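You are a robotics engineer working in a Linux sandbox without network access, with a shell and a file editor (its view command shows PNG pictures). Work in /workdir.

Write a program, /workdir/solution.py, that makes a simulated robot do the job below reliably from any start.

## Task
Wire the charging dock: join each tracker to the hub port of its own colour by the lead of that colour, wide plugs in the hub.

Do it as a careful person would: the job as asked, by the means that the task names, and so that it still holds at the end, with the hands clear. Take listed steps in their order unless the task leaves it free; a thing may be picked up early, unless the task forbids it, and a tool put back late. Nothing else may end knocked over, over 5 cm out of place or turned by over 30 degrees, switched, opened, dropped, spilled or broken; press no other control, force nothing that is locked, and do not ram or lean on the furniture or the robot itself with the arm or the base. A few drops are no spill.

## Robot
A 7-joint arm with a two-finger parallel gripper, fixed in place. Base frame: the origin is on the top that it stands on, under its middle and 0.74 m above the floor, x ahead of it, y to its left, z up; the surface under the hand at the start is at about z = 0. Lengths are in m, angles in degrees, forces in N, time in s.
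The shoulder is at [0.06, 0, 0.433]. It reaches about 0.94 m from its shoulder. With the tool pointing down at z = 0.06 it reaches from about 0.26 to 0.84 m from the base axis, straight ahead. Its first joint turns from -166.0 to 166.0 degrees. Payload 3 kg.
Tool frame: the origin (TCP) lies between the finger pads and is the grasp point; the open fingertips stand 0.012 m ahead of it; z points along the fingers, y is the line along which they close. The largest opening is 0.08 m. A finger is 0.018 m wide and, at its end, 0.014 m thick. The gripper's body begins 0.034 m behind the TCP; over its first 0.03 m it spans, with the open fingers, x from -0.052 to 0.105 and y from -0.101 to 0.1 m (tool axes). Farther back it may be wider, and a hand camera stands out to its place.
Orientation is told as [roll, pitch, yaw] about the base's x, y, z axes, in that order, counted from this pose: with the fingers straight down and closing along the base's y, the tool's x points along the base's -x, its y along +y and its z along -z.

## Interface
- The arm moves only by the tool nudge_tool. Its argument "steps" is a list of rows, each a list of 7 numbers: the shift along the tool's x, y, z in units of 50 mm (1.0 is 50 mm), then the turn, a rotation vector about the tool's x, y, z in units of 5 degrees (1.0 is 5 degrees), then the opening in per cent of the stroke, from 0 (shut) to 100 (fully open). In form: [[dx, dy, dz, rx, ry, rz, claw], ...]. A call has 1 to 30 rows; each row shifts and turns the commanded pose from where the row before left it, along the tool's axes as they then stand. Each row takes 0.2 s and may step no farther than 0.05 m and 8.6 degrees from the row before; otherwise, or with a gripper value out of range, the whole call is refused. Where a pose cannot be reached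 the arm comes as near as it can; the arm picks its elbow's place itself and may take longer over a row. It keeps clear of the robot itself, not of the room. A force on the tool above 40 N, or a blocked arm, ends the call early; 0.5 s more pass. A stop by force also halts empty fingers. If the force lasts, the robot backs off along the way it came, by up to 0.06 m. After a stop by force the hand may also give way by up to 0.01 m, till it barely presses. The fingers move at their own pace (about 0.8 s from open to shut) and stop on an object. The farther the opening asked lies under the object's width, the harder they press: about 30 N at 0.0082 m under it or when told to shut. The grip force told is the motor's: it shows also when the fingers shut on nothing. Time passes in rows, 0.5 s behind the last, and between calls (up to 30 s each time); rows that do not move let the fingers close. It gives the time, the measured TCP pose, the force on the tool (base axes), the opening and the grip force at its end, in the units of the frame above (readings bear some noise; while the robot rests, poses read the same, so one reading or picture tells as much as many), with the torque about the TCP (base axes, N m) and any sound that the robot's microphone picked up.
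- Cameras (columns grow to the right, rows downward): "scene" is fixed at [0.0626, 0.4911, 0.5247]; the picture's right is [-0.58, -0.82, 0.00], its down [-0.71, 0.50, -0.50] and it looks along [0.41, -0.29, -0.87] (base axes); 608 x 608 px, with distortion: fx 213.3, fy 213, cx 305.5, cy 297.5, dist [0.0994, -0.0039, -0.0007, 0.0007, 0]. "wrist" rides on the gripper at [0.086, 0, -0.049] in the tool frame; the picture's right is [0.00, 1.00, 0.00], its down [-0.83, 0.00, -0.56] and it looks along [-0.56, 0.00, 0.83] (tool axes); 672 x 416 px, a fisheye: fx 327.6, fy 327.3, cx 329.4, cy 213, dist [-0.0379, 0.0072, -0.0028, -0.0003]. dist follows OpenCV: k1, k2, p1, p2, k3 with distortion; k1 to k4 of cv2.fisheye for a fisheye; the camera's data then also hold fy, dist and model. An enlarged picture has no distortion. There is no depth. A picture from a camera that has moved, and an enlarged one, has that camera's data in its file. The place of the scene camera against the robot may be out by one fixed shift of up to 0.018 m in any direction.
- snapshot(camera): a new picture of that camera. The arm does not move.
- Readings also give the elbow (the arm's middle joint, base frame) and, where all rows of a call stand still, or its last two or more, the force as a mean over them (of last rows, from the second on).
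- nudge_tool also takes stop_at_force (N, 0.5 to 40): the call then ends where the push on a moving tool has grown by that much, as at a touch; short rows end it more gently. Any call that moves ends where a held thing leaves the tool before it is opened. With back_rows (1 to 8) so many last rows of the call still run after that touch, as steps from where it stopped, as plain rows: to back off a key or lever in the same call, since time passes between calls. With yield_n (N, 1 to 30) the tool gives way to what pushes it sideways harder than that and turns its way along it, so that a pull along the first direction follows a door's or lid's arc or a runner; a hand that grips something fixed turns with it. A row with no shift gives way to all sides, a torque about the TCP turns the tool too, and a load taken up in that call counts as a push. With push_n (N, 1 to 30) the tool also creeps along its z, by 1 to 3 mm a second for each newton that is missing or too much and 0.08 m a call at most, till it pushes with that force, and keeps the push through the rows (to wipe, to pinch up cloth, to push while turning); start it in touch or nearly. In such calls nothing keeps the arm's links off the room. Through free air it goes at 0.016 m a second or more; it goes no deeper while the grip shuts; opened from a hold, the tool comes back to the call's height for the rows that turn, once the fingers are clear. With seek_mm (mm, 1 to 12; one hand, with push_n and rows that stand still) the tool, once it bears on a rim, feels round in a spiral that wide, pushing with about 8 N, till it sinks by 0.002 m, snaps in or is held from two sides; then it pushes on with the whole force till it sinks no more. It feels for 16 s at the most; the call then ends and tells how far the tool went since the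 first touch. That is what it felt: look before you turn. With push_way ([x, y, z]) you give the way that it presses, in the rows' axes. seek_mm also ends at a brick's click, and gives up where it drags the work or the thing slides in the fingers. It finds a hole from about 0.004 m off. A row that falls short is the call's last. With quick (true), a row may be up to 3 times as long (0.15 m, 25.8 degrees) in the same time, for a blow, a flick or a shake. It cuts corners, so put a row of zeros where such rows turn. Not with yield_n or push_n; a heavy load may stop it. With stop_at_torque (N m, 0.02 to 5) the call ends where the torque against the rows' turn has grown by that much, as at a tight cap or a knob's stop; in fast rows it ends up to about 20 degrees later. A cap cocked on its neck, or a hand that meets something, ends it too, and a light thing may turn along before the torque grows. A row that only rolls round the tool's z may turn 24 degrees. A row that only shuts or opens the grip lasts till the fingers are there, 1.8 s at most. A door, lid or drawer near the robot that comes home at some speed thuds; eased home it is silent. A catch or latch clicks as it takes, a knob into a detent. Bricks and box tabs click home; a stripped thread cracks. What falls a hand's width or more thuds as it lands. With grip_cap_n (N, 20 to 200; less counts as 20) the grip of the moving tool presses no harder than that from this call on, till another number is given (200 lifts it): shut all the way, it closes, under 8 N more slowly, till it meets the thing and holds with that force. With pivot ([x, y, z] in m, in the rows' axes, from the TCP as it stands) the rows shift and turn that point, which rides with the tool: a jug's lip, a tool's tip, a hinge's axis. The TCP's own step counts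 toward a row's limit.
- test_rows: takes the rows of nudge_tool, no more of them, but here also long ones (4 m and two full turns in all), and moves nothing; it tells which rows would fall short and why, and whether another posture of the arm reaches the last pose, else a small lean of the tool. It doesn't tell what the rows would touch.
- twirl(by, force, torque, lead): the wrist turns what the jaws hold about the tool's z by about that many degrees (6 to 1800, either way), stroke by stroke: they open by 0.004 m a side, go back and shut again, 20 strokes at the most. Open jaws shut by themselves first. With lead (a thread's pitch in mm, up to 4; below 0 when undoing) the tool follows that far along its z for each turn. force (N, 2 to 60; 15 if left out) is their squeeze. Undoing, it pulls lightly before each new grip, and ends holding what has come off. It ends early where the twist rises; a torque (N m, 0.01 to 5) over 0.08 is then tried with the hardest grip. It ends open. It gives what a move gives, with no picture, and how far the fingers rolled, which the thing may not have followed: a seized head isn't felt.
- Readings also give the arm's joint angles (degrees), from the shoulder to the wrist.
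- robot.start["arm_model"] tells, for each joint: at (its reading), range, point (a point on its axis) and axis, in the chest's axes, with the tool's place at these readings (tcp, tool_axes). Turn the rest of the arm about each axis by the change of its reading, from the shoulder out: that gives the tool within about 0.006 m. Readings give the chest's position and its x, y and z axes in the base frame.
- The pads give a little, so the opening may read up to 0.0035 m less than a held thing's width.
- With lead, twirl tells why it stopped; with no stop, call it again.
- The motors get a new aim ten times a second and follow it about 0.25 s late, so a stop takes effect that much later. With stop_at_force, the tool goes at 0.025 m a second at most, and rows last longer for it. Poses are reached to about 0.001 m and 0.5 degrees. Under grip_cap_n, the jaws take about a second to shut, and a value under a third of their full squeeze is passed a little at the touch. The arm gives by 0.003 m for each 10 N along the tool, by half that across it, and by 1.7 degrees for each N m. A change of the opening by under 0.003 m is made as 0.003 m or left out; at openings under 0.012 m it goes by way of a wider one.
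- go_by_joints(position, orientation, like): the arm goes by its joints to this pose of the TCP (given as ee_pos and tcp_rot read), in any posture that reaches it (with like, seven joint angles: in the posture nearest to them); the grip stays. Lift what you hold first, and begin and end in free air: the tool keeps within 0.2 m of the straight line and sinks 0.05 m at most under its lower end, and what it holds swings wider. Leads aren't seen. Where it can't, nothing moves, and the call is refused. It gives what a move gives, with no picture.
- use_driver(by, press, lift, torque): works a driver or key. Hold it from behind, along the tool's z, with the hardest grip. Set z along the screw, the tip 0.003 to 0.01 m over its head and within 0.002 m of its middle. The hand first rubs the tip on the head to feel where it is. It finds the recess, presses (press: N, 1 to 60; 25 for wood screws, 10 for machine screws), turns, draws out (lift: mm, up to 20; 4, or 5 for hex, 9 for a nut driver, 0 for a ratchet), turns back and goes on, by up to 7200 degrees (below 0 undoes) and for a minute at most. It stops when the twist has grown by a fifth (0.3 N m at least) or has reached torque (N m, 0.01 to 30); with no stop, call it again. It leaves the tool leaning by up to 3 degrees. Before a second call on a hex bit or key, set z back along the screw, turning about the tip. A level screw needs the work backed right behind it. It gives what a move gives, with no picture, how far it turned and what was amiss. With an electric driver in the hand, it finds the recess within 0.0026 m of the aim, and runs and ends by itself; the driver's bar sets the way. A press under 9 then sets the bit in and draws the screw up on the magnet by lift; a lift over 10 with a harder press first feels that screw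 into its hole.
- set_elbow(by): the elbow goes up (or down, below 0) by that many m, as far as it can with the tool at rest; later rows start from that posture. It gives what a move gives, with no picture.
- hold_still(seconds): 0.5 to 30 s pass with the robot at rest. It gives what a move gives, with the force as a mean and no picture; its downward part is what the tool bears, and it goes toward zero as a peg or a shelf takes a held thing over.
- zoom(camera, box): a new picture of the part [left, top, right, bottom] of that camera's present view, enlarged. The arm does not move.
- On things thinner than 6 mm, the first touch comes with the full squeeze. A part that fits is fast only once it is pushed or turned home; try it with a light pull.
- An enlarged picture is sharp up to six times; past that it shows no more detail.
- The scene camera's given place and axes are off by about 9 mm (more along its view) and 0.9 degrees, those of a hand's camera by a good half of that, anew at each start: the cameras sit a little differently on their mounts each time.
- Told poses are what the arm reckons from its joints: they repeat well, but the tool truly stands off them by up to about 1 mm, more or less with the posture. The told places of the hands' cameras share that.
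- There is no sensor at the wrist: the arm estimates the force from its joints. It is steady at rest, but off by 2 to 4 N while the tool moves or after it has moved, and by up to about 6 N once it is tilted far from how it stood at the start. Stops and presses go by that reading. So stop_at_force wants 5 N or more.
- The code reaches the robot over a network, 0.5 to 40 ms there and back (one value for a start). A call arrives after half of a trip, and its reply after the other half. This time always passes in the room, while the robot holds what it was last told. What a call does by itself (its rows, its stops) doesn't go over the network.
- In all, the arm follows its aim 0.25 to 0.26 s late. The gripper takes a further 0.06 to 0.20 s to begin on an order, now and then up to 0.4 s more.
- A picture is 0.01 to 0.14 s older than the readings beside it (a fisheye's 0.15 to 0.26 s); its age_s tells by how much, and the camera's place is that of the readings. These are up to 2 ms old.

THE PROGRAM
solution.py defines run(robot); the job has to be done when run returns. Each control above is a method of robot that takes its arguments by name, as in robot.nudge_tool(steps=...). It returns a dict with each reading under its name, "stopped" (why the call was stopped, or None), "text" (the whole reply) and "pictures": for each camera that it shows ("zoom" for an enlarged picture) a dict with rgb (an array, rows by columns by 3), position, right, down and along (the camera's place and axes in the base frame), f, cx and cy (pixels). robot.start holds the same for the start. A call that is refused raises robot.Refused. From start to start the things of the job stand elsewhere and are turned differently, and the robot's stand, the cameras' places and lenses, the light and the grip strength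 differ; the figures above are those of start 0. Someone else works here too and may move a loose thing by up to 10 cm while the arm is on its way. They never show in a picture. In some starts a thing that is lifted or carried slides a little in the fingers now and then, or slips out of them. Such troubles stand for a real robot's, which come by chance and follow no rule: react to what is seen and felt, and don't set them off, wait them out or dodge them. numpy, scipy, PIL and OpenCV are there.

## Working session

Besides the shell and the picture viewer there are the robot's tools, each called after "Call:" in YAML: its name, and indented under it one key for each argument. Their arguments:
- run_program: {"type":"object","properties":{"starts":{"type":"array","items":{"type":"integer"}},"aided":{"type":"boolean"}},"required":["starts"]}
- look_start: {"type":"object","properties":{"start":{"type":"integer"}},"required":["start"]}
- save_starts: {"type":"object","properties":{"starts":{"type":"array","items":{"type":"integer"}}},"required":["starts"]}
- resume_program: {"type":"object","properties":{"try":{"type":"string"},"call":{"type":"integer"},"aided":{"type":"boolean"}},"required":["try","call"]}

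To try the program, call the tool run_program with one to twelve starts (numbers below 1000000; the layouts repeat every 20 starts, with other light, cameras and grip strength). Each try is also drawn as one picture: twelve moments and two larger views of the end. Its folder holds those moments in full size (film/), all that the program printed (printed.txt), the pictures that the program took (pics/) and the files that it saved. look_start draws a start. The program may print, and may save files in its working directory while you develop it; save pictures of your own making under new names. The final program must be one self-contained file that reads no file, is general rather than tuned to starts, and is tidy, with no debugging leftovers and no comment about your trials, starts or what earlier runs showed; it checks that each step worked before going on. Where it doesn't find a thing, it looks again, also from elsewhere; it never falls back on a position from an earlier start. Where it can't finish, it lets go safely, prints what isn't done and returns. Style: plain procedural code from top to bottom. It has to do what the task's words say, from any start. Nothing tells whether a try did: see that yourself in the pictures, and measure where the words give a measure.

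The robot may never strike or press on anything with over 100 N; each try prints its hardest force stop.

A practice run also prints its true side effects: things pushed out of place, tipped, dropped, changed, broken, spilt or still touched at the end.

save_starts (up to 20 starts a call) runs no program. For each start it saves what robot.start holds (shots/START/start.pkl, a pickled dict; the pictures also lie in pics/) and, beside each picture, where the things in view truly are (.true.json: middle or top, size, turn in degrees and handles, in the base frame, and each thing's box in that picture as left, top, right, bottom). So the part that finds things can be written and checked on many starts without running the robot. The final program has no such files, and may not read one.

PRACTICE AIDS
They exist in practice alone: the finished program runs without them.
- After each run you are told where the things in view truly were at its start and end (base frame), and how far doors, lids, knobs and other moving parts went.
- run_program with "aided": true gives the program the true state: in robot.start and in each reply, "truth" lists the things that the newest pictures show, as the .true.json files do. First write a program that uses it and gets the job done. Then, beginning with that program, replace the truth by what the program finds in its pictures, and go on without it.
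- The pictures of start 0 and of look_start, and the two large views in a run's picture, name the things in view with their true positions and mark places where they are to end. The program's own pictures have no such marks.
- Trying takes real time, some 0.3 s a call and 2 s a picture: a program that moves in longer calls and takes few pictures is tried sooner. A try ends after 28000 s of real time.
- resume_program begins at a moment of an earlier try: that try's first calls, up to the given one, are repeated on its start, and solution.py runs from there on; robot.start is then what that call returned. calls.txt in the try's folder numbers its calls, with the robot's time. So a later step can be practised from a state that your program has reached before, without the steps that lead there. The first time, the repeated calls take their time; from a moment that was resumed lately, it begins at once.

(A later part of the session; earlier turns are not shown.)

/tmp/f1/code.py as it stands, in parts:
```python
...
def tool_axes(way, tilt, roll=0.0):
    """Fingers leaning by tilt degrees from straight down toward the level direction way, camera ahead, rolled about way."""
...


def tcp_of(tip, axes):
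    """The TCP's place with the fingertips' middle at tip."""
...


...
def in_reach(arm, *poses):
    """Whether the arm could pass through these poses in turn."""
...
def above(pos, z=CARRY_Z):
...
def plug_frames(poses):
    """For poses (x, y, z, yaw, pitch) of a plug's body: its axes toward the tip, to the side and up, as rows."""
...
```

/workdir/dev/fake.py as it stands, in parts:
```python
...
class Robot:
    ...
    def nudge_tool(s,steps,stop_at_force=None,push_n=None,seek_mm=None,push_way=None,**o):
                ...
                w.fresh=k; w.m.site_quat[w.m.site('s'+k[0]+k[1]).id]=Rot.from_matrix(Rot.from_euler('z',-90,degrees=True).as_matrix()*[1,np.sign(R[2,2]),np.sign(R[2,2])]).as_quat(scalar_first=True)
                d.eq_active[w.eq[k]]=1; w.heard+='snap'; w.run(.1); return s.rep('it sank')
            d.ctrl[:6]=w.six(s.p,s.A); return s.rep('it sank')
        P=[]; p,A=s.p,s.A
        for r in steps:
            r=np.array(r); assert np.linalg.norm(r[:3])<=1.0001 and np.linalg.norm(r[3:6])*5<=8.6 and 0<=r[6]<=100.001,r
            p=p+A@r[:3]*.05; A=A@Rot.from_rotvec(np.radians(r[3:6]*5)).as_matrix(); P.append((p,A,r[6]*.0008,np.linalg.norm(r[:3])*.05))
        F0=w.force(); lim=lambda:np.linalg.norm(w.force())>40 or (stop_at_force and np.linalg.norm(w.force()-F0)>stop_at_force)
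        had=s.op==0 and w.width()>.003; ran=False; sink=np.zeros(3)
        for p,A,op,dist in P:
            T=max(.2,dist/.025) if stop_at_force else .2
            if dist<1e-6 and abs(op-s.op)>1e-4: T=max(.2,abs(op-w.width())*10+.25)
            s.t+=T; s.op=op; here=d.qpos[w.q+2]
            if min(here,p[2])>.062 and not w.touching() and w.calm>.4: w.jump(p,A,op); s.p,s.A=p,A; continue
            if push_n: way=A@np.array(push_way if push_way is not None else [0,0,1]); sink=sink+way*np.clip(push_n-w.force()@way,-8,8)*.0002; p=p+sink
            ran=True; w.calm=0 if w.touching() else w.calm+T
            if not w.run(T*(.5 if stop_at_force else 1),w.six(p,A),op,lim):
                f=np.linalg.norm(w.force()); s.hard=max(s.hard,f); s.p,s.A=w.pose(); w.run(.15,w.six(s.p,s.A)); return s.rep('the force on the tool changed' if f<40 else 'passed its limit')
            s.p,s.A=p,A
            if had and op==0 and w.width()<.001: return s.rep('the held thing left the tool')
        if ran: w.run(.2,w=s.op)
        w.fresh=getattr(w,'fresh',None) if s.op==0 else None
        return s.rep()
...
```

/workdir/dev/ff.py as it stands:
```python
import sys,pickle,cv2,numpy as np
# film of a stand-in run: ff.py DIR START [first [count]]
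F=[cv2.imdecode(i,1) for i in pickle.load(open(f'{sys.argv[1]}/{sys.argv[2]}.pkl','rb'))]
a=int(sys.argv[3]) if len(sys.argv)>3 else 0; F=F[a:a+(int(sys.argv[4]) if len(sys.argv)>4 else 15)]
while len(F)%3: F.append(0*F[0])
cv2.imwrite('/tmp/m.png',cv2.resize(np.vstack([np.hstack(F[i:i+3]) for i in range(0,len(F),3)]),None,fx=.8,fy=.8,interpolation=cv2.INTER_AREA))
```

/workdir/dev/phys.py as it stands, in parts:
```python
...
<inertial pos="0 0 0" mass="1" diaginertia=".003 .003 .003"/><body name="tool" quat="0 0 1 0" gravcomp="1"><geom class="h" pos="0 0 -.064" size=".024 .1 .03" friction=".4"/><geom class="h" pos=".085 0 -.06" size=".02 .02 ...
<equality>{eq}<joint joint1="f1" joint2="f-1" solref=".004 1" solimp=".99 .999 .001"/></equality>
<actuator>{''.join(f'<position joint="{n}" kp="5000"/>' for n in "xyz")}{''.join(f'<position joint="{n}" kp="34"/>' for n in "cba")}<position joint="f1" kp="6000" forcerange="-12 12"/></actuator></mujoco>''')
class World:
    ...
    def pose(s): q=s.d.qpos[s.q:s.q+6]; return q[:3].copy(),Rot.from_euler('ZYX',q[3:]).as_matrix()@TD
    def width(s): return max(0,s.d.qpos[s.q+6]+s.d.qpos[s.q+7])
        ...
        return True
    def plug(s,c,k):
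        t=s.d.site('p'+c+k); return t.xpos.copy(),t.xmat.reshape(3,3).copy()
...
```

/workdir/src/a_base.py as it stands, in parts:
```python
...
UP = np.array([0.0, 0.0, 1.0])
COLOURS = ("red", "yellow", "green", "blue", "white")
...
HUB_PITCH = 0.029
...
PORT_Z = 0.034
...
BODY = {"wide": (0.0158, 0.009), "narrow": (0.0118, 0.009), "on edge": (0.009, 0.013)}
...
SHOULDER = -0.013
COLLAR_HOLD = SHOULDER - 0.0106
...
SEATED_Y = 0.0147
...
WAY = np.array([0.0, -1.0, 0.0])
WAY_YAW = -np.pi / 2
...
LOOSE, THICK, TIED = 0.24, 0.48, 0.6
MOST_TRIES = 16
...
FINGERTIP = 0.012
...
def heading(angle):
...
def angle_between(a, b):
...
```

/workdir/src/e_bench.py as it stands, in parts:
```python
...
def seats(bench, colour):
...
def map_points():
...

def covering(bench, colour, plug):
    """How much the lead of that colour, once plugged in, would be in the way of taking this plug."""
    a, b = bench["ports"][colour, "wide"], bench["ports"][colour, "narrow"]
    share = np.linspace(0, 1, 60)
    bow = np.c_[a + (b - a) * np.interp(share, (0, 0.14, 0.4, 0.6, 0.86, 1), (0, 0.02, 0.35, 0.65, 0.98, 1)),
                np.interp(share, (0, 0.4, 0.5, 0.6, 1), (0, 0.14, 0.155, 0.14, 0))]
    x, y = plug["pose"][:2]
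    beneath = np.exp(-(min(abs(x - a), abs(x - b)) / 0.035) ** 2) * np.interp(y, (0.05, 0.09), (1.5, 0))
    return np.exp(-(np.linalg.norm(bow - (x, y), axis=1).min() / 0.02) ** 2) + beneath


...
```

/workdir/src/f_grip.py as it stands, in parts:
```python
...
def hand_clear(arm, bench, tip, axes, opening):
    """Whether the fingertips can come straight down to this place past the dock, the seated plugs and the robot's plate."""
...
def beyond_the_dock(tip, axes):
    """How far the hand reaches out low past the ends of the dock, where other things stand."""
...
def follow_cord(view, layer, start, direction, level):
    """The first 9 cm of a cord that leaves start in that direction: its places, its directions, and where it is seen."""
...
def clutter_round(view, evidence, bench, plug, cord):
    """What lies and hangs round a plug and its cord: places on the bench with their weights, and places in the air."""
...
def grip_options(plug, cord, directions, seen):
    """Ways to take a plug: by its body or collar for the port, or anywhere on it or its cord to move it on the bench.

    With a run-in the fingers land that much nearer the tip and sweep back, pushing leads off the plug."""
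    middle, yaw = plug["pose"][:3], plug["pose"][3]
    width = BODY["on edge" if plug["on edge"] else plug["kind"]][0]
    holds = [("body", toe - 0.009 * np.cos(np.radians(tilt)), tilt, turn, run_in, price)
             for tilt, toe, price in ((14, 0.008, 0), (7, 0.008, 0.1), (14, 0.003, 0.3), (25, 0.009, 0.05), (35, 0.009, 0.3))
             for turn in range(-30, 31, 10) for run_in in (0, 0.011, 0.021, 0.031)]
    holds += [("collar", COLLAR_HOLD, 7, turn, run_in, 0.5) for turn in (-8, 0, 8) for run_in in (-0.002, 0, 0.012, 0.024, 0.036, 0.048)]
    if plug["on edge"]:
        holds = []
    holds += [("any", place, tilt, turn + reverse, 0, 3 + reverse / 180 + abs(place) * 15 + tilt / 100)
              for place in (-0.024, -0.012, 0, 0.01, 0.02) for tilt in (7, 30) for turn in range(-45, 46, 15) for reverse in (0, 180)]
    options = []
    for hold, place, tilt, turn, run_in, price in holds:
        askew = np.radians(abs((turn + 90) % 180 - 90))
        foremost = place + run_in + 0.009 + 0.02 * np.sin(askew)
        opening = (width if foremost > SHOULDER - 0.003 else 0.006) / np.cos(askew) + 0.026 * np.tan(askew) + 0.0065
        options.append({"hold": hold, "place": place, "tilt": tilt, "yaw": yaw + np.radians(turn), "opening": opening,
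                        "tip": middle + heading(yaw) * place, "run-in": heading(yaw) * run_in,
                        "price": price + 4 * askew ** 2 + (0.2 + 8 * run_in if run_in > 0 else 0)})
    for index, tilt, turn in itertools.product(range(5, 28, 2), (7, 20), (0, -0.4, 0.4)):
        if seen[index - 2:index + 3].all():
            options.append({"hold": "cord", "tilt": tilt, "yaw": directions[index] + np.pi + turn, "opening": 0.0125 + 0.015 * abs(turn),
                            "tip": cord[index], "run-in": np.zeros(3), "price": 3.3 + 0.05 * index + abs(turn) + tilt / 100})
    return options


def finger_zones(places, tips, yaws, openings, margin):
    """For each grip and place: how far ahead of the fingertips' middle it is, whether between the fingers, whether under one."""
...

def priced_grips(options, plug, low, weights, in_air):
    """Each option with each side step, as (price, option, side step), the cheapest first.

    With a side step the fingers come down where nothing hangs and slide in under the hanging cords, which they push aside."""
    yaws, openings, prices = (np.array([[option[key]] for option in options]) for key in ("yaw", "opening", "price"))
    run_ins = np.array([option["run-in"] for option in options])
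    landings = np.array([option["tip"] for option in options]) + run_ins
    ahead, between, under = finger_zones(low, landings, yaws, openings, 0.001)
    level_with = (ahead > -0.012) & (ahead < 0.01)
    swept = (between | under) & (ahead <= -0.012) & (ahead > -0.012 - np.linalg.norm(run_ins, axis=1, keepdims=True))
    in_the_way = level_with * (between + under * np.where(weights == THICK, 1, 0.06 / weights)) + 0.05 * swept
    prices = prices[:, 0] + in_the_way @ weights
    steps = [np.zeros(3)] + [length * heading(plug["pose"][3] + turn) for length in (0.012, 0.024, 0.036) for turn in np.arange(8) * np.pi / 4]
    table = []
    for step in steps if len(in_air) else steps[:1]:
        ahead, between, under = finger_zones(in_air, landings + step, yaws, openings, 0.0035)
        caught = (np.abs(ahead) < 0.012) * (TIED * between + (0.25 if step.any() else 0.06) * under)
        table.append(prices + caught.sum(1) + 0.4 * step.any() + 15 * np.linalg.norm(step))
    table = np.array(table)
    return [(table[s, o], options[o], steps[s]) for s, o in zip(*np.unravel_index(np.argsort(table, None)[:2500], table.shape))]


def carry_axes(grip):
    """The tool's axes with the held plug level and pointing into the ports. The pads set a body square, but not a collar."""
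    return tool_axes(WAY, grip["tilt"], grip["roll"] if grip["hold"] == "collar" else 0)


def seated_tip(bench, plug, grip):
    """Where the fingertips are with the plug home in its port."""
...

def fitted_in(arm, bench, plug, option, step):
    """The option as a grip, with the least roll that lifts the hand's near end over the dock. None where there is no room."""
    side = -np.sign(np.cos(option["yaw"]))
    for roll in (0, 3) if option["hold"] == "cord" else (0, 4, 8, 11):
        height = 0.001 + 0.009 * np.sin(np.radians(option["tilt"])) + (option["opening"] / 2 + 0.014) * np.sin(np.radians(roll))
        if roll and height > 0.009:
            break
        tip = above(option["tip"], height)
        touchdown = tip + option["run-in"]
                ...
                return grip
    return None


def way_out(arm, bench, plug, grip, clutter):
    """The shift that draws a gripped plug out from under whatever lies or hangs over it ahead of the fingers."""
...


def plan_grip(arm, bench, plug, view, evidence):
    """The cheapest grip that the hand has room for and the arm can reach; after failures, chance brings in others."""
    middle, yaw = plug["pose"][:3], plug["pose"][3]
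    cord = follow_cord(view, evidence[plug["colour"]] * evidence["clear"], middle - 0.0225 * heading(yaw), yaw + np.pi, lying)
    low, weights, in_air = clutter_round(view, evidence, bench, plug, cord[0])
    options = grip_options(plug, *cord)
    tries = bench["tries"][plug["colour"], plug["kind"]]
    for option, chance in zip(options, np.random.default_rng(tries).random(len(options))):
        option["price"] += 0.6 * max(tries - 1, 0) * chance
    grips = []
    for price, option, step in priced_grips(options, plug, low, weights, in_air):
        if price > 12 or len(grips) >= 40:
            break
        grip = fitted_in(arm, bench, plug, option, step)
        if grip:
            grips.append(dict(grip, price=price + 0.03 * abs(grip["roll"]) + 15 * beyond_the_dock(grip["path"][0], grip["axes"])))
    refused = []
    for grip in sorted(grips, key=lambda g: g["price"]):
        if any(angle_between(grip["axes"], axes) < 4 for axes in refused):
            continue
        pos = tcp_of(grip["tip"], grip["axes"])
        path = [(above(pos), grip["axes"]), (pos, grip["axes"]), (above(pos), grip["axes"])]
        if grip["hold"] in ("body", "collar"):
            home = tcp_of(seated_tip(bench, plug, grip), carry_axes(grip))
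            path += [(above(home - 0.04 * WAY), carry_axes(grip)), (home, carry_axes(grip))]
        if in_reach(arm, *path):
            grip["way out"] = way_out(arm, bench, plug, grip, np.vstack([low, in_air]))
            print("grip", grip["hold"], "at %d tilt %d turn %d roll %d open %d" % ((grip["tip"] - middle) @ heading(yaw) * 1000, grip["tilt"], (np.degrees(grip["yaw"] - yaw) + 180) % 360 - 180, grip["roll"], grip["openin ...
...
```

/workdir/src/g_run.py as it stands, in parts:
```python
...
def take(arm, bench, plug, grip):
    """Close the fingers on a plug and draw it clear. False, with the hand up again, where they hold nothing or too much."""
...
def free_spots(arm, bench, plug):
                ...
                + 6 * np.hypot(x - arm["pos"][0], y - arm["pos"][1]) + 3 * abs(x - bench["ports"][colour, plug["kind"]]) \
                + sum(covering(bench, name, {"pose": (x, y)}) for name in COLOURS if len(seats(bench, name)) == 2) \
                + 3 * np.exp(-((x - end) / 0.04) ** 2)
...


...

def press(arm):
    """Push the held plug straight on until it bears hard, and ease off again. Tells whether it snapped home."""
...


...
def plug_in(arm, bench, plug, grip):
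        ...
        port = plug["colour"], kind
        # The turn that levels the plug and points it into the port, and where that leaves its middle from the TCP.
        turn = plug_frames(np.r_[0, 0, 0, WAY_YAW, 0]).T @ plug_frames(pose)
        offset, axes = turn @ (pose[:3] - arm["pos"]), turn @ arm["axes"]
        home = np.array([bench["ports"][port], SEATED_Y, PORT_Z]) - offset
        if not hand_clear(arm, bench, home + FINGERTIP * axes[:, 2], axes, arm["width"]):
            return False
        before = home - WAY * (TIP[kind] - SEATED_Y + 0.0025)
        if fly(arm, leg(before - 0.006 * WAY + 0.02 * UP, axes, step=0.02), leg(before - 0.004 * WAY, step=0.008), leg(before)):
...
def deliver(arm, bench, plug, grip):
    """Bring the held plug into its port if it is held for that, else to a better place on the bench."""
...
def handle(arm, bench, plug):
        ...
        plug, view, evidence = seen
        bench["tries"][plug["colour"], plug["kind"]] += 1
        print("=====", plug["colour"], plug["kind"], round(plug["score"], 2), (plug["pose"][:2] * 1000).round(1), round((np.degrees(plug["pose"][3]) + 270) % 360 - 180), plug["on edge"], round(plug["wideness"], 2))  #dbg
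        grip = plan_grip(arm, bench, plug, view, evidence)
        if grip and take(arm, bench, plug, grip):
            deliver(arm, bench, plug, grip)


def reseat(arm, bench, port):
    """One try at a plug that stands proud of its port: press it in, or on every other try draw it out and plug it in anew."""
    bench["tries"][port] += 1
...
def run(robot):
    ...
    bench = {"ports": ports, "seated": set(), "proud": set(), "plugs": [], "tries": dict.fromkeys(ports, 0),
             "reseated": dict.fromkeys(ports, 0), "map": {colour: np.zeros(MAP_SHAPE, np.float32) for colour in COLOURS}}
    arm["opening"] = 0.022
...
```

```bash
cd /workdir && awk '/^===== 0 /,/^===== 1 /' /tmp/f1/1.txt | cut -c1-150; awk '/^===== 4 /,/^===== 5 /' /tmp/f1/1.txt | cut -c1-150; awk '/^===== 13 /,/^===== 14 /' /tmp/f1/1.txt | cut -c1-150
```

```text
===== 0 green narrow 1.0 [-72.6  83.1] 16 False -0.42
grip body at 0 tilt 14 turn 0 roll 0 open 18 run-in 0 step [0. 0.] out [0. 0.] price 0.00 refused 0
  #6 11 [-73.6  86.6  57. ] [  0.  14. 106.] F [-0. -0. -0.] w 18.3  
  #7 13 [-73.6  86.6  14.8] [  0.  14. 106.] F [-0. -0. -0.] w 18.3  
  #8 14 [-73.6  86.6  14.8] [ -0.  14. 106.] F [ 0. -0.  0.] w 11.0  
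  #9 17 [-262.    58.3   90. ] [ 0. 14. 90.] F [-0.  0.  0.] w 11.0  
in hand narrow [-0.  -0.4 -0.7 -1.  74.2]
put down [-125.  120.] -17
  #10 19 [-123.9  123.5   57. ] [ 0. 14. 73.] F [0. 0. 0.] w 11.0  
  #11 21 [-124.   123.4   19.2] [-0. 14. 73.] F [ 0.  0. -2.] w 11.0  the force on the tool changed
  #12 22 [-123.9  123.4   18.8] [-0. 14. 73.] F [ 0. -0.  0.] w 15.0  
  #13 24 [-123.9  123.5   89.6] [-0. 14. 73.] F [-0. -0. -0.] w 15.0  
  #14 25 [-121.4  180.8  104.2] [ 0. 30. 90.] F [-0. -0. -0.] w 15.0  
===== 1 green narrow 1.0 [-130.   119.3] -18 False -0.52
===== 4 red wide 1.0 [232.7  39.9] 22 False 0.43
grip collar at -23 tilt 7 turn 0 roll 0 open 22 run-in 0 step [0. 0.] out [0. 0.] price 0.50 refused 0
  #47 89 [223.5  63.2  57. ] [  0.   7. 112.] F [-0. -0. -0.] w 22.3  
  #48 91 [223.5  63.2  14. ] [  0.   7. 112.] F [-0. -0. -0.] w 22.3  
  #49 92 [223.5  63.2  14. ] [  0.   7. 112.] F [ 0.  0. -0.] w 4.4  
  #50 95 [-29.   79.8  90. ] [-0.  7. 90.] F [-0. -0. -0.] w 0  the held thing left the tool
  #51 96 [-29.   79.8  90. ] [ 0.  7. 90.] F [-0. -0. -0.] w 12.0  
  #52 97 [-29.   79.8  90. ] [ 0.  7. 90.] F [-0. -0. -0.] w 12.0  
  #53 99 [-232.   189.3  184.4] [ 0. 30. 90.] F [-0. -0. -0.] w 12.0  
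  #54 101 [-21.  189.3 184.4] [ 0. 30. 90.] F [-0. -0. -0.] w 12.0  
  #55 104 [190.  189.3 184.4] [ 0. 30. 90.] F [-0. -0. -0.] w 12.0  
survey [('rw', 0.7, 0, 59, -61), ('yw', 0.97, 115, 75, 9), ('yn', 0.66, 48, 68, -174), ('bw', 0.7, -115, 74, 3), ('bn', 0.7, -176, 71, 3), ('ww', 0.7,
  #56 106 [ 10.4 113.9 104.4] [ 0. 30. 90.] F [-0. -0. -0.] w 12.0  
===== 5 red wide 1.0 [-0.3 58.8] -60 False 0.44
===== 13 blue wide 1.0 [-114.    60.8] 4 False 0.31
grip body at 0 tilt 14 turn 0 roll 0 open 22 run-in 0 step [0. 0.] out [0. 0.] price 0.00 refused 0
  #117 217 [-114.3   64.5   57. ] [-0. 14. 94.] F [-0. -0. -0.] w 22.3  
  #118 219 [-114.3   64.5   14.8] [-0. 14. 94.] F [-0. -0. -0.] w 22.3  
  #119 220 [-114.3   64.5   14.8] [-0. 14. 94.] F [-0.  0.  0.] w 15.0  
  #120 222 [23.8 59.6 90. ] [ 0. 14. 91.] F [-0. -0. -0.] w 0  the held thing left the tool
  #121 223 [29.3 59.4 90. ] [-0. 14. 91.] F [-0. -0. -0.] w 12.0  
  #122 224 [29.3 59.4 90. ] [-0. 14. 91.] F [-0. -0. -0.] w 12.0  
  #123 226 [190.  189.3 184.4] [-0. 30. 90.] F [-0. -0. -0.] w 12.0  
  #124 229 [-21.  189.3 184.4] [-0. 30. 90.] F [-0. -0. -0.] w 12.0  
  #125 231 [-232.   189.3  184.4] [ 0. 30. 90.] F [-0. -0. -0.] w 12.0  
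survey [('rw', 0.7, 73, 46, -57), ('yw', 0.7, 123, 52, -59), ('bw', 0.7, -26, 29, 53), ('bn', 0.94, -183, 19, 0), ('ww', 0.76, -211, 27, 1), ('wn', 0.
  #126 234 [-35.3  89.3 104.4] [-0. 30. 90.] F [-0. -0. -0.] w 12.0  
===== 14 blue wide 0.91 [-25.4  31. ] 46 False 0.34
```

```bash
cd /workdir && python3 dev/ff.py /tmp/f1 1 0 18
```

```text
(no output)
```

View /tmp/m.png

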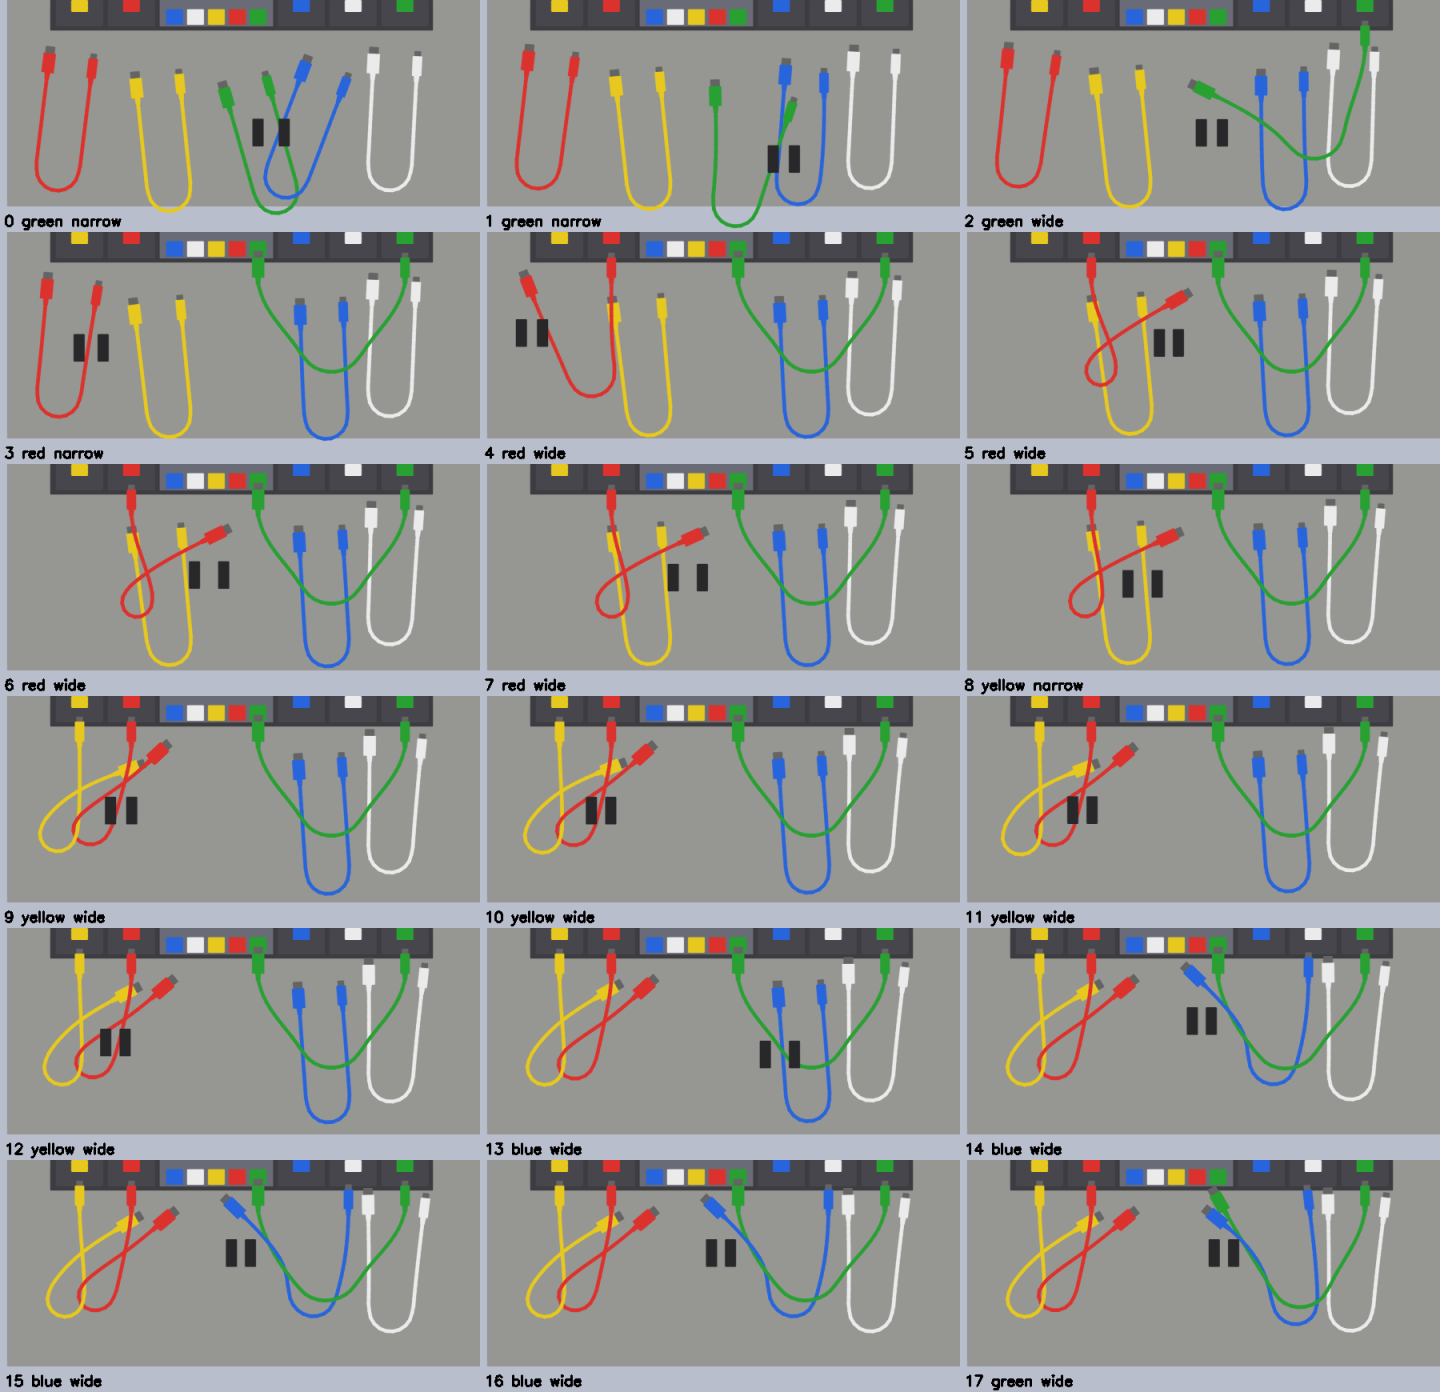

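```bash
cd /workdir && python3 - <<'E'
s=open('dev/phys.py').read()
s=s.replace('''<equality>{eq}''','''<equality>{eq}{''.join(f'<weld name="g{i}" body1="tool" body2="{cols[0]}wide" active="false" solref=".008 1" solimp=".998 .9995 .001" torquescale=".05"/>' for i in range(3))}''')
s=s.replace('''    def plug(s,c,k):''','''    def pinch(s,on):
        m,d=s.m,s.d; E=[m.equality(f'g{i}').id for i in range(3)]
        for e in E: d.eq_active[e]=0
        if not on: return []
        F=[m.body(f'f{i}').id for i in (-1,1)]; B=m.geom_bodyid[d.contact.geom]; t=m.body('tool').id
        side=[{int(b[0]+b[1]-f) for b,c in zip(B,d.contact) if f in b and c.dist<0 and abs(c.frame[:3]@d.xmat[t].reshape(3,3)[:,1])>.8} for f in F]
        both=[b for b in side[0]&side[1] if b and b not in F]; both.sort(key=lambda b:-m.body_mass[b]); seen=set(); out=[]
        for b in both:
            if m.body_rootid[b] in seen or len(out)==3: continue
            seen.add(m.body_rootid[b]); e=E[len(out)]; out.append(m.body(b).name); m.eq_obj2id[e]=b; R0,R1=d.xmat[t].reshape(3,3),d.xmat[b].reshape(3,3)
            m.eq_data[e,:3]=0; m.eq_data[e,3:6]=(d.xpos[b]-d.xpos[t])@R0; m.eq_data[e,6:10]=Rot.from_matrix(R0.T@R1).as_quat(scalar_first=True); m.eq_data[e,10]=1 if m.body_mass[b]>.004 else .02; d.eq_active[e]=1
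        return out
    def plug(s,c,k):''')
open('dev/phys.py','w').write(s)
s=open('dev/fake.py').read()
s=s.replace("had=s.op==0 and w.width()>.003; ran=False","shut=s.op>0 and steps[-1][6]==0\n        if steps[0][6]>0: w.pinch(False)\n        had=s.op==0 and w.width()>.003; ran=False")
s=s.replace("        w.fresh=getattr","        if shut: print('   [held]',*w.pinch(True))\n        w.fresh=getattr")
open('dev/fake.py','w').write(s)
E
cat dev/ex1.py; sed -n 1,200p src/c_dock.py | grep -n "^def " 
```

```text
import sys; sys.path.insert(0,'dev')
from fit import *
def case(n,c,k):
    w=World(n,cols=[c]); m='wide' if k=='narrow' else 'narrow'; b0=w.brief(c,m); seat(w,c,k); return n,c,k,b0,w.brief(c,m),w.plug(c,m)[1][2,2],w.top()
if __name__=='__main__':
    from multiprocessing import Pool
    with Pool(2) as p: R=p.starmap(case,[(n,c,k) for c in RGB for k in W for n in range(0,20,2)])
    for c in RGB:
        for k in W:
            print(c,k,'first, port %d:'%(PORTS[c,k]*1000),' '.join('%d>(%d %d %d%s)'%(r[3][0],*r[4],'' if r[5]>.8 else ' flip%.1f'%r[5]) for r in sorted(R,key=lambda r:r[3][0]) if r[1:3]==(c,k)))
    ims=[np.min([np.where((r[6]==(150,150,147)).all(-1,keepdims=True),255,r[6]) for r in R if r[1:3]==(c,k)],0).astype(np.uint8) for c in RGB for k in W]
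    cv2.imwrite('/tmp/m.png',np.vstack([np.hstack(ims[i:i+2]) for i in range(0,10,2)])[:,:,::-1])
5:def colour_patches(view):
20:def find_hub(view):
53:def dock_points(pose, local):
58:def rim_corners(x, kind):
63:def hub_outlines():
75:def outline_marks(view, pose, outlines, reach):
101:def fit_mount(views, marks, mount, pose):
111:def rim_offset(view, pose, x, kind):
127:def disc_colours(view, pose, x):
135:def search_hub(arm, afresh):
150:def measure_dock(arm, hub):
```

```bash
cd /workdir && cat dev/fit.py; time OMP_NUM_THREADS=1 python3 dev/ex1.py
```

```text
import sys; sys.path.insert(0,'dev')
from phys import *
def ax(h,t): return Rot.from_euler('ZYX',[np.degrees(h)+180,t,0],degrees=True).as_matrix()@TD
def go(w,p,A,v,op=None):
    c=w.d.ctrl[:6].copy(); to=w.six(p,A); w.run(max(np.linalg.norm(to[:3]-c[:3])/v,np.abs(to-c)[3:].max()/.7,.1),to,op)
def seat(w,c,k,t=14):
    p,R=w.plug(c,k); h=np.arctan2(R[1,0],R[0,0]); A=ax(h,t); g=p-R[:,0]*.004; g[2]=.0148
    w.jump(g+[0,0,.03],A,.022); go(w,g,A,.05); w.run(.8,w=0); go(w,np.r_[g[:2],.09],A,.1,0)
    A=ax(-np.pi/2,t); u=PORTS[c,k]; go(w,np.array([u,.058,.09]),A,.15,0); w.run(1,w=0); go(w,np.array([u,.03,.0445]),A,.06,0); go(w,np.array([u,.018,.0445]),A,.03,0)
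    w.fresh=c,k; w.d.eq_active[w.eq[c,k]]=1; w.run(.3,w=.02); go(w,np.array([u,.018,.09]),A,.1,.02); w.run(.5)
CASES=[(1,'white','narrow',(-213.4,49.5,-40)),(12,'white','narrow',(-176.6,49.5,-23)),(12,'blue','narrow',(-119,42,-27)),(12,'green','wide',(-23.6,31,27)),(12,'yellow','wide',(38.5,47,30)),(1,'red','narrow',(229,49,24)),(1,'yellow','narrow',(108,89,-68))]
def trial(**par):
    E=0; o=''
    for n,c,k,want in CASES:
        w=World(n,cols=[c],**par); m='wide' if k=='narrow' else 'narrow'; b0=w.brief(c,m); seat(w,c,k); b=w.brief(c,m); e=b-want
        E+=min(np.linalg.norm(e),70)+np.linalg.norm(b0[:2]-np.array(layouts()[n][2][c,m][:2])*1000); o+=' (%d %d %d)'%tuple(e)
    return E/len(CASES),o
if __name__=='__main__':
    for par in eval(sys.argv[1]):
        t=time.time(); print(par,'%.1f %s'%trial(**par),round(time.time()-t,1),flush=True)
red wide first, port -29: 68>(57 134 106) 75>(62 139 107) 84>(73 128 97) 134>(119 107 72 flip0.0) 145>(117 83 61 flip0.0) 145>(125 66 54 flip0.0) 168>(151 93 65 flip0.0) 175>(161 68 57 flip-0.0) 186>(161 96 67 flip-0.0) 191>(153 59 54 flip-0.0)
red narrow first, port 118: 128>(179 85 35) 136>(182 107 49) 143>(181 109 47) 194>(198 111 52) 196>(193 65 25) 203>(201 55 22) 229>(229 98 43) 233>(232 85 43) 241>(239 58 30) 242>(241 86 43)
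yellow wide first, port 0: -38>(-59 94 -39) 32>(39 66 78) 32>(32 37 45) 40>(42 36 46) 61>(51 81 85) 71>(60 59 67) 75>(69 38 47) 87>(77 48 53) 93>(87 42 51) 105>(98 50 57)
yellow narrow first, port 190: 22>(44 113 -89) 92>(103 52 -55) 92>(104 97 -87) 94>(110 58 -64) 121>(128 74 -77) 124>(125 39 -49) 134>(137 29 -39) 141>(141 27 -38) 154>(155 34 -43) 165>(166 35 -42)
green wide first, port -58: -83>(-117 87 -36) -74>(-96 52 -4) -71>(-73 33 22) -69>(-80 41 11) -69>(-71 38 18) -63>(-62 37 26) -54>(-54 25 26) -20>(-23 30 39) 7>(3 36 46) 36>(31 41 52)
green narrow first, port -262: -27>(-40 88 61) -25>(-41 49 50) -12>(-43 28 45) -10>(-25 69 59) -9>(-23 74 60) -7>(-18 101 69) 6>(-46 35 46) 40>(-47 44 48) 66>(-43 49 50) 97>(-32 61 55)
blue wide first, port 58: -193>(-182 105 -71) -192>(-177 75 -60) -182>(-168 40 -50) -182>(-172 97 -66) -178>(-170 115 -71) -170>(-161 59 -53) -164>(-156 61 -52) -161>(-151 39 -45) -149>(-142 30 -41) -91>(-87 91 -49)
blue narrow first, port -118: -132>(-139 45 -52) -131>(-130 40 -43) -121>(-116 37 -30) -121>(-120 36 -34) -119>(-124 38 -37) -111>(-108 30 -12) -105>(-101 39 -17) -100>(-97 38 -15) -90>(-91 20 -14) -31>(-30 80 36)
white wide first, port 29: -303>(-196 76 -59) -300>(-72 87 -43) -297>(552 99 -84) -295>(-192 57 -53) -294>(447 96 -97) -289>(-220 90 -69) -287>(-202 95 -66) -284>(-128 116 -61) -276>(556 447 -102) -271>(-205 113 -72)
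white narrow first, port -190: -264>(47 244 68 flip0.2) -264>(-149 39 1) -246>(-284 297 -41 flip-1.0) -243>(-235 74 -84) -243>(-242 27 -37) -234>(-228 51 -62) -228>(-229 63 -75) -227>(-184 22 -23) -226>(-231 69 -81) -213>(-166 43 -11)WARNING: Nan, Inf or huge value in QACC at DOF 21. The simulation is unstable. Time = 7.1000.

WARNING: Nan, Inf or huge value in QACC at DOF 19. The simulation is unstable. Time = 6.0440.

WARNING: Nan, Inf or huge value in QACC at DOF 2. The simulation is unstable. Time = 6.0280.

WARNING: Nan, Inf or huge value in QACC at DOF 3. The simulation is unstable. Time = 7.0040.

WARNING: Nan, Inf or huge value in QACC at DOF 7. The simulation is unstable. Time = 7.0960.


real	2m11.328s
user	3m50.117s
sys	0m0.700s
```

View /tmp/m.png

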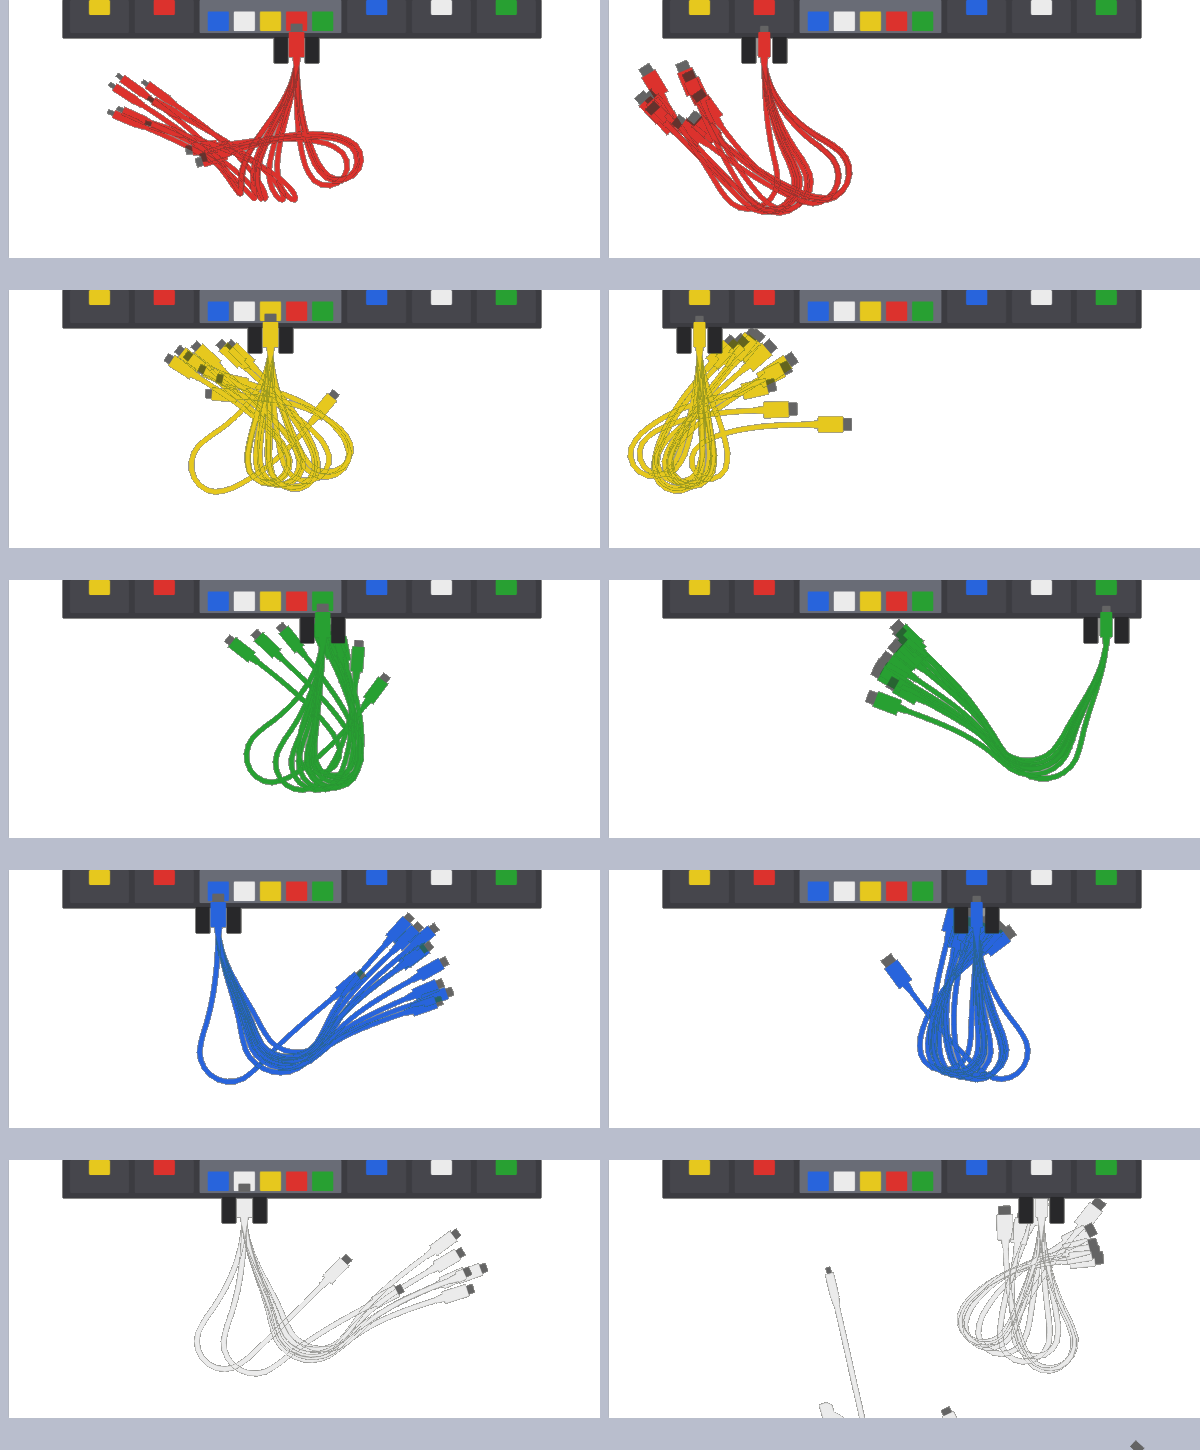

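```bash
cd /workdir && python3 - <<'E'
import re
s=open('src/e_bench.py').read()
a=s.index('def covering('); 
s=s[:a]+'''def covering(bench, colour, place):
    """How much the lead of that colour, once plugged in, would be in the way of taking a plug at this place."""
    a, b = bench["ports"][colour, "wide"], bench["ports"][colour, "narrow"]
    share = np.linspace(0, 1, 60)
    bow = np.c_[a + (b - a) * np.interp(share, (0, 0.14, 0.4, 0.6, 0.86, 1), (0, 0.02, 0.35, 0.65, 0.98, 1)),
                np.interp(share, (0, 0.4, 0.5, 0.6, 1), (0, 0.14, 0.155, 0.14, 0))]
    x, y = place[:2]
    beneath = np.exp(-(min(abs(x - a), abs(x - b)) / 0.035) ** 2) * np.interp(y, (0.05, 0.09), (1.5, 0))
    return np.exp(-(np.linalg.norm(bow - (x, y), axis=1).min() / 0.02) ** 2) + beneath


def lead_price(bench, plug, done):
    """The trouble of a lead that is begun with this plug when the leads in done are plugged in.

    Its other end stays where it lies unless it is dragged, and turns as the springy cord spreads or crosses."""
    colour, kind = plug["colour"], plug["kind"]
    price = sum(covering(bench, name, plug["pose"]) for name in done)
    hemmed_in = any(abs(bench["ports"][name, "wide"] - bench["ports"][colour, "wide"]) < 1.5 * HUB_PITCH for name in done)
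    for mate in bench["plugs"]:
        if mate["colour"] == colour and mate is not plug:
            port = bench["ports"][colour, kind]
            side = np.sign(mate["pose"][0] - plug["pose"][0])
            gap, span = side * (mate["pose"][0] - port), side * (bench["ports"][colour, mate["kind"]] - port)
            place = port + side * np.clip(gap, -0.15, 0.22), max(0.03, mate["pose"][1] - 0.015)
            askew = min(6 * abs(np.clip(gap, -0.15, 0.22) - 0.06) + 0.3 * (gap < 0), 1.5)
            price += sum(covering(bench, name, place) for name in done)
            price += 2 * np.exp(-(gap / 0.045) ** 2) + (gap < 0) * (1.5 * (span > 0) - 6 * gap)
            price += 1.0 * (hemmed_in and mate["kind"] == "wide" and place[1] < 0.105 * np.sin(askew))
    return price + 0.3 * hemmed_in


def next_plug(bench):
    """Lead by lead, in the order in which the finished ones are least in the way of the others."""
    left = [plug for plug in bench["plugs"] if bench["tries"][plug["colour"], plug["kind"]] < MOST_TRIES]
    colours = frozenset(plug["colour"] for plug in left)

    @functools.lru_cache(maxsize=None)
    def outlook(to_do):
        return min((begun_with(plug, to_do) for plug in left if plug["colour"] in to_do), default=0.0)

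    def begun_with(plug, to_do):
        return lead_price(bench, plug, set(COLOURS) - to_do) + outlook(to_do - {plug["colour"]})

    def price(plug):
        near = np.linalg.norm(map_points()[::2, ::2] - plug["pose"][:3], axis=-1) < 0.018
        clutter = sum(layer[::2, ::2][near].sum() for name, layer in bench["map"].items() if name != plug["colour"]) / 40
        return begun_with(plug, colours) + clutter + 5 * (plug["score"] < 0.5) \\
            + 4 * (bench["tries"][plug["colour"], plug["kind"]] // 4) - 3 * len(seats(bench, plug["colour"]))

    return min(left, key=price, default=None)
'''
open('src/e_bench.py','w').write(s)

s=open('src/f_grip.py').read()
s=s.replace('''    holds += [("collar", COLLAR_HOLD, 7, turn, run_in, 0.5) for turn in (-8, 0, 8) for run_in in (-0.002, 0, 0.012, 0.024, 0.036, 0.048)]
''','''    holds += [("collar", COLLAR_HOLD - abs(turn) / 8000, 7, turn, run_in, 0.5 + abs(turn) / 40)
              for turn in (-8, 0, 8) for run_in in (-0.002, 0.012, 0.024, 0.036, 0.048)]
''')
s=s.replace('''        foremost = place + run_in + 0.009 + 0.02 * np.sin(askew)
        opening = (width if foremost > SHOULDER - 0.003 else 0.006) / np.cos(askew) + 0.026 * np.tan(askew) + 0.0065
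''','''        foremost = place + run_in + 0.009 + width / 2 * np.sin(askew)
        opening = (width if foremost > SHOULDER - 0.002 else 0.006) / np.cos(askew) + 0.022 * np.tan(askew) + 0.0065
''')
a=s.index('def priced_grips('); b=s.index('def carry_axes(')
s=s[:a]+'''def priced_grips(grips, plug, low, weights, in_air):
    """Each grip with each side step, as (price, grip, side step), the cheapest first.

    With a side step the fingers come down where nothing hangs and slide in under the hanging cords, which they push aside."""
    yaws, openings, prices = (np.array([[grip[key]] for grip in grips]) for key in ("yaw", "opening", "price"))
    run_ins = np.array([grip["run-in"] for grip in grips])
    landings = np.array([grip["tip"] for grip in grips]) + run_ins
    ahead, between, under = finger_zones(low, landings, yaws, openings, 0.001)
    level_with = (ahead > -0.012) & (ahead < 0.01)
    swept = (between | under) & (ahead <= -0.012) & (ahead > -0.012 - np.linalg.norm(run_ins, axis=1, keepdims=True))
    in_the_way = level_with * (between + under * np.where(weights == THICK, 1, 0.06 / weights)) + 0.05 * swept
    prices = prices[:, 0] + in_the_way @ weights
    ahead, between, under = finger_zones(in_air[in_air[:, 1] < 0.055], landings, yaws, openings, 0)
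    unyielding = ((np.abs(ahead) < 0.01) * (between + 0.2 * under)).sum(1)
    steps = [np.zeros(3)] + [length * heading(plug["pose"][3] + turn) for length in (0.012, 0.024, 0.036) for turn in np.arange(8) * np.pi / 4]
    table = []
    for step in steps if len(in_air) else steps[:1]:
        ahead, between, under = finger_zones(in_air, landings + step, yaws, openings, 0.0035)
        caught = (np.abs(ahead) < 0.012) * (TIED * between + (0.25 if step.any() else 0.06) * under)
        table.append(prices + caught.sum(1) + step.any() * (0.4 + TIED * unyielding) + 15 * np.linalg.norm(step))
    table = np.array(table)
    return [(table[s, g], grips[g], steps[s]) for s, g in zip(*np.unravel_index(np.argsort(table, None)[:2500], table.shape))]


'''+s[b:]
a=s.index('def fitted_in('); b=s.index('def way_out(')
s=s[:a]+'''def fitted_in(arm, bench, plug, option):
    """The option as a grip, with the least roll that lifts the hand's near end over the dock. None where there is no room."""
    side = -np.sign(np.cos(option["yaw"]))
    thin = option["hold"] in ("cord", "collar") or option["opening"] < 0.014 or option["place"] < SHOULDER
    for roll in (0, 3) if thin else (0, 4, 8, 11):
        height = 0.001 + 0.009 * np.sin(np.radians(option["tilt"])) + (option["opening"] / 2 + 0.014) * np.sin(np.radians(roll))
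        if roll and height > (0.004 if thin else 0.0085):
            break
        grip = dict(option, tip=above(option["tip"], height), roll=side * roll,
                    axes=tool_axes(heading(option["yaw"]), option["tilt"], side * roll))
        if all(hand_clear(arm, bench, grip["tip"] + share * grip["run-in"], grip["axes"], grip["opening"]) for share in (0, 1)):
            grip["price"] += 0.03 * roll + 15 * beyond_the_dock(grip["tip"], grip["axes"])
            if grip["hold"] in ("any", "cord"):
                return grip
            held = BODY[plug["kind"]][0] if grip["hold"] == "body" else 0.005
            seat = seated_tip(bench, plug, grip)
            grip["price"] += 0.3 * (not hand_clear(arm, bench, seat, tool_axes(WAY, grip["tilt"] - 5), held))
            return grip if hand_clear(arm, bench, seat, carry_axes(grip), held) else None
    return None


'''+s[b:]
a=s.index('def plan_grip(')
s=s[:a]+'''def plan_grip(arm, bench, plug, view, evidence):
    """The cheapest grip that the hand has room for and the arm can reach. Holds that missed cost more, and chance brings in others."""
    middle, yaw, port = plug["pose"][:3], plug["pose"][3], (plug["colour"], plug["kind"])
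    cord = follow_cord(view, evidence[plug["colour"]] * evidence["clear"], middle - 0.0225 * heading(yaw), yaw + np.pi, lying)
    low, weights, in_air = clutter_round(view, evidence, bench, plug, cord[0])
    grips = [grip for grip in (fitted_in(arm, bench, plug, option) for option in grip_options(plug, *cord)) if grip]
    for grip, chance in zip(grips, np.random.default_rng(bench["tries"][port]).random(len(grips))):
        grip["price"] += 0.3 * max(bench["tries"][port] - 2, 0) * chance + 1.5 * bench["missed"][port].count(grip["hold"])
    refused = []
    for price, grip, step in priced_grips(grips, plug, low, weights, in_air) if grips else ():
        touchdown = grip["tip"] + grip["run-in"]
        path = [touchdown + share * step + 0.0105 * UP for share in (1, 0.5, 0) if step.any()] + [touchdown]
        if any(angle_between(grip["axes"], axes) < 4 for axes in refused) \\
                or not all(hand_clear(arm, bench, place, grip["axes"], grip["opening"]) for place in path):
            continue
        pos = tcp_of(grip["tip"], grip["axes"])
        poses = [(above(pos), grip["axes"]), (pos, grip["axes"]), (above(pos), grip["axes"])]
        if grip["hold"] in ("body", "collar"):
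            home = tcp_of(seated_tip(bench, plug, grip), carry_axes(grip))
            poses += [(above(home - 0.04 * WAY), carry_axes(grip)), (home, carry_axes(grip))]
        if in_reach(arm, *poses):
            grip["path"], grip["way out"] = path, way_out(arm, bench, plug, grip, np.vstack([low, in_air]))
            print("grip", grip["hold"], "at %d tilt %d turn %d roll %d open %d" % ((grip["tip"] - middle) @ heading(yaw) * 1000, grip["tilt"], (np.degrees(grip["yaw"] - yaw) + 180) % 360 - 180, grip["roll"], grip["opening"] * 1000), "run-in %d" % (grip["run-in"] @ heading(yaw) * 1000), "step", (step[:2] * 1000).round(), "out", (grip["way out"][:2] * 1000).round(), "price %.2f" % price, "refused", len(refused))  #dbg
            return grip
        refused.append(grip["axes"])
    return None
'''
s=s.replace('''"price": 3.3 + 0.05''','''"price": 3.3 + 0.05''')
open('src/f_grip.py','w').write(s)

s=open('src/g_run.py').read()
s=s.replace('covering(bench, name, {"pose": (x, y)})','covering(bench, name, (x, y))')
s=s.replace('''        if grip and take(arm, bench, plug, grip):
            deliver(arm, bench, plug, grip)
''','''        if grip and take(arm, bench, plug, grip):
            bench["missed"][port] = []
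            deliver(arm, bench, plug, grip)
        elif grip:
            bench["missed"][port].append(grip["hold"])
''')
s=s.replace('''        bench["tries"][plug["colour"], plug["kind"]] += 1
''','''        port = plug["colour"], plug["kind"]
        bench["tries"][port] += 1
''')
s=s.replace('''             "reseated": dict.fromkeys(ports, 0), "map"''','''             "reseated": dict.fromkeys(ports, 0), "missed": {port: [] for port in ports},
             "map"''')
s=s.replace('''        # The turn that levels the plug and points it into the port, and where that leaves its middle from the TCP.
        turn = plug_frames(np.r_[0, 0, 0, WAY_YAW, 0]).T @ plug_frames(pose)
        offset, axes = turn @ (pose[:3] - arm["pos"]), turn @ arm["axes"]
        home = np.array([bench["ports"][port], SEATED_Y, PORT_Z]) - offset
        if not hand_clear(arm, bench, home + FINGERTIP * axes[:, 2], axes, arm["width"]):
            return False
''','''        lined_up = line_up(arm, bench, port, pose)
        if not lined_up:
            return False
        home, axes, offset = lined_up
''')
s=s.replace('''def press(arm):''','''def line_up(arm, bench, port, pose):
    """The tool's place and axes with the held plug home in the port, and the plug's middle from the TCP then.

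    The plug is set level, or as nearly so as the hand has room for. None where it has none."""
    for pitch in (0, *np.clip(pose[4], (-0.05, -0.1), (0.05, 0.1))):
        turn = plug_frames(np.r_[0, 0, 0, WAY_YAW, pitch]).T @ plug_frames(pose)
        offset, axes = turn @ (pose[:3] - arm["pos"]), turn @ arm["axes"]
        home = np.array([bench["ports"][port], SEATED_Y, PORT_Z - pitch * SEATED_Y]) - offset
        if hand_clear(arm, bench, home + FINGERTIP * axes[:, 2], axes, arm["width"]):
            return home, axes, offset
    return None


def press(arm):''')
open('src/g_run.py','w').write(s)
E
grep -n '"hold": "cord"' -A2 src/f_grip.py; sed -i 's/min(here,p\[2\])>.062 and/min(here,p[2])>.08 and/' dev/fake.py; (LIMIT=700 nohup python3 dev/fake.py /tmp/f2 1 12 0 2 3 4 5 6 7 8 9 10 11 13 14 15 16 17 18 19 > /tmp/f2.log 2>&1 &) ; sleep 420; cat /tmp/f2.log
```

```text
109:            options.append({"hold": "cord", "tilt": tilt, "yaw": directions[index] + np.pi + turn, "opening": 0.0125 + 0.015 * abs(turn),
110-                            "tip": cord[index], "run-in": np.zeros(3), "price": 3.3 + 0.05 * index + abs(turn) + tilt / 100})
111-    return options
1 OK   ops 10 pops 0 t 226 hard 0 cpu 217
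12 OK   ops 11 pops 0 t 249 hard 0 cpu 239
0 OK   ops 10 pops 0 t 228 hard 8 cpu 150
2 OK   ops 13 pops 0 t 283 hard 19 cpu 167
```

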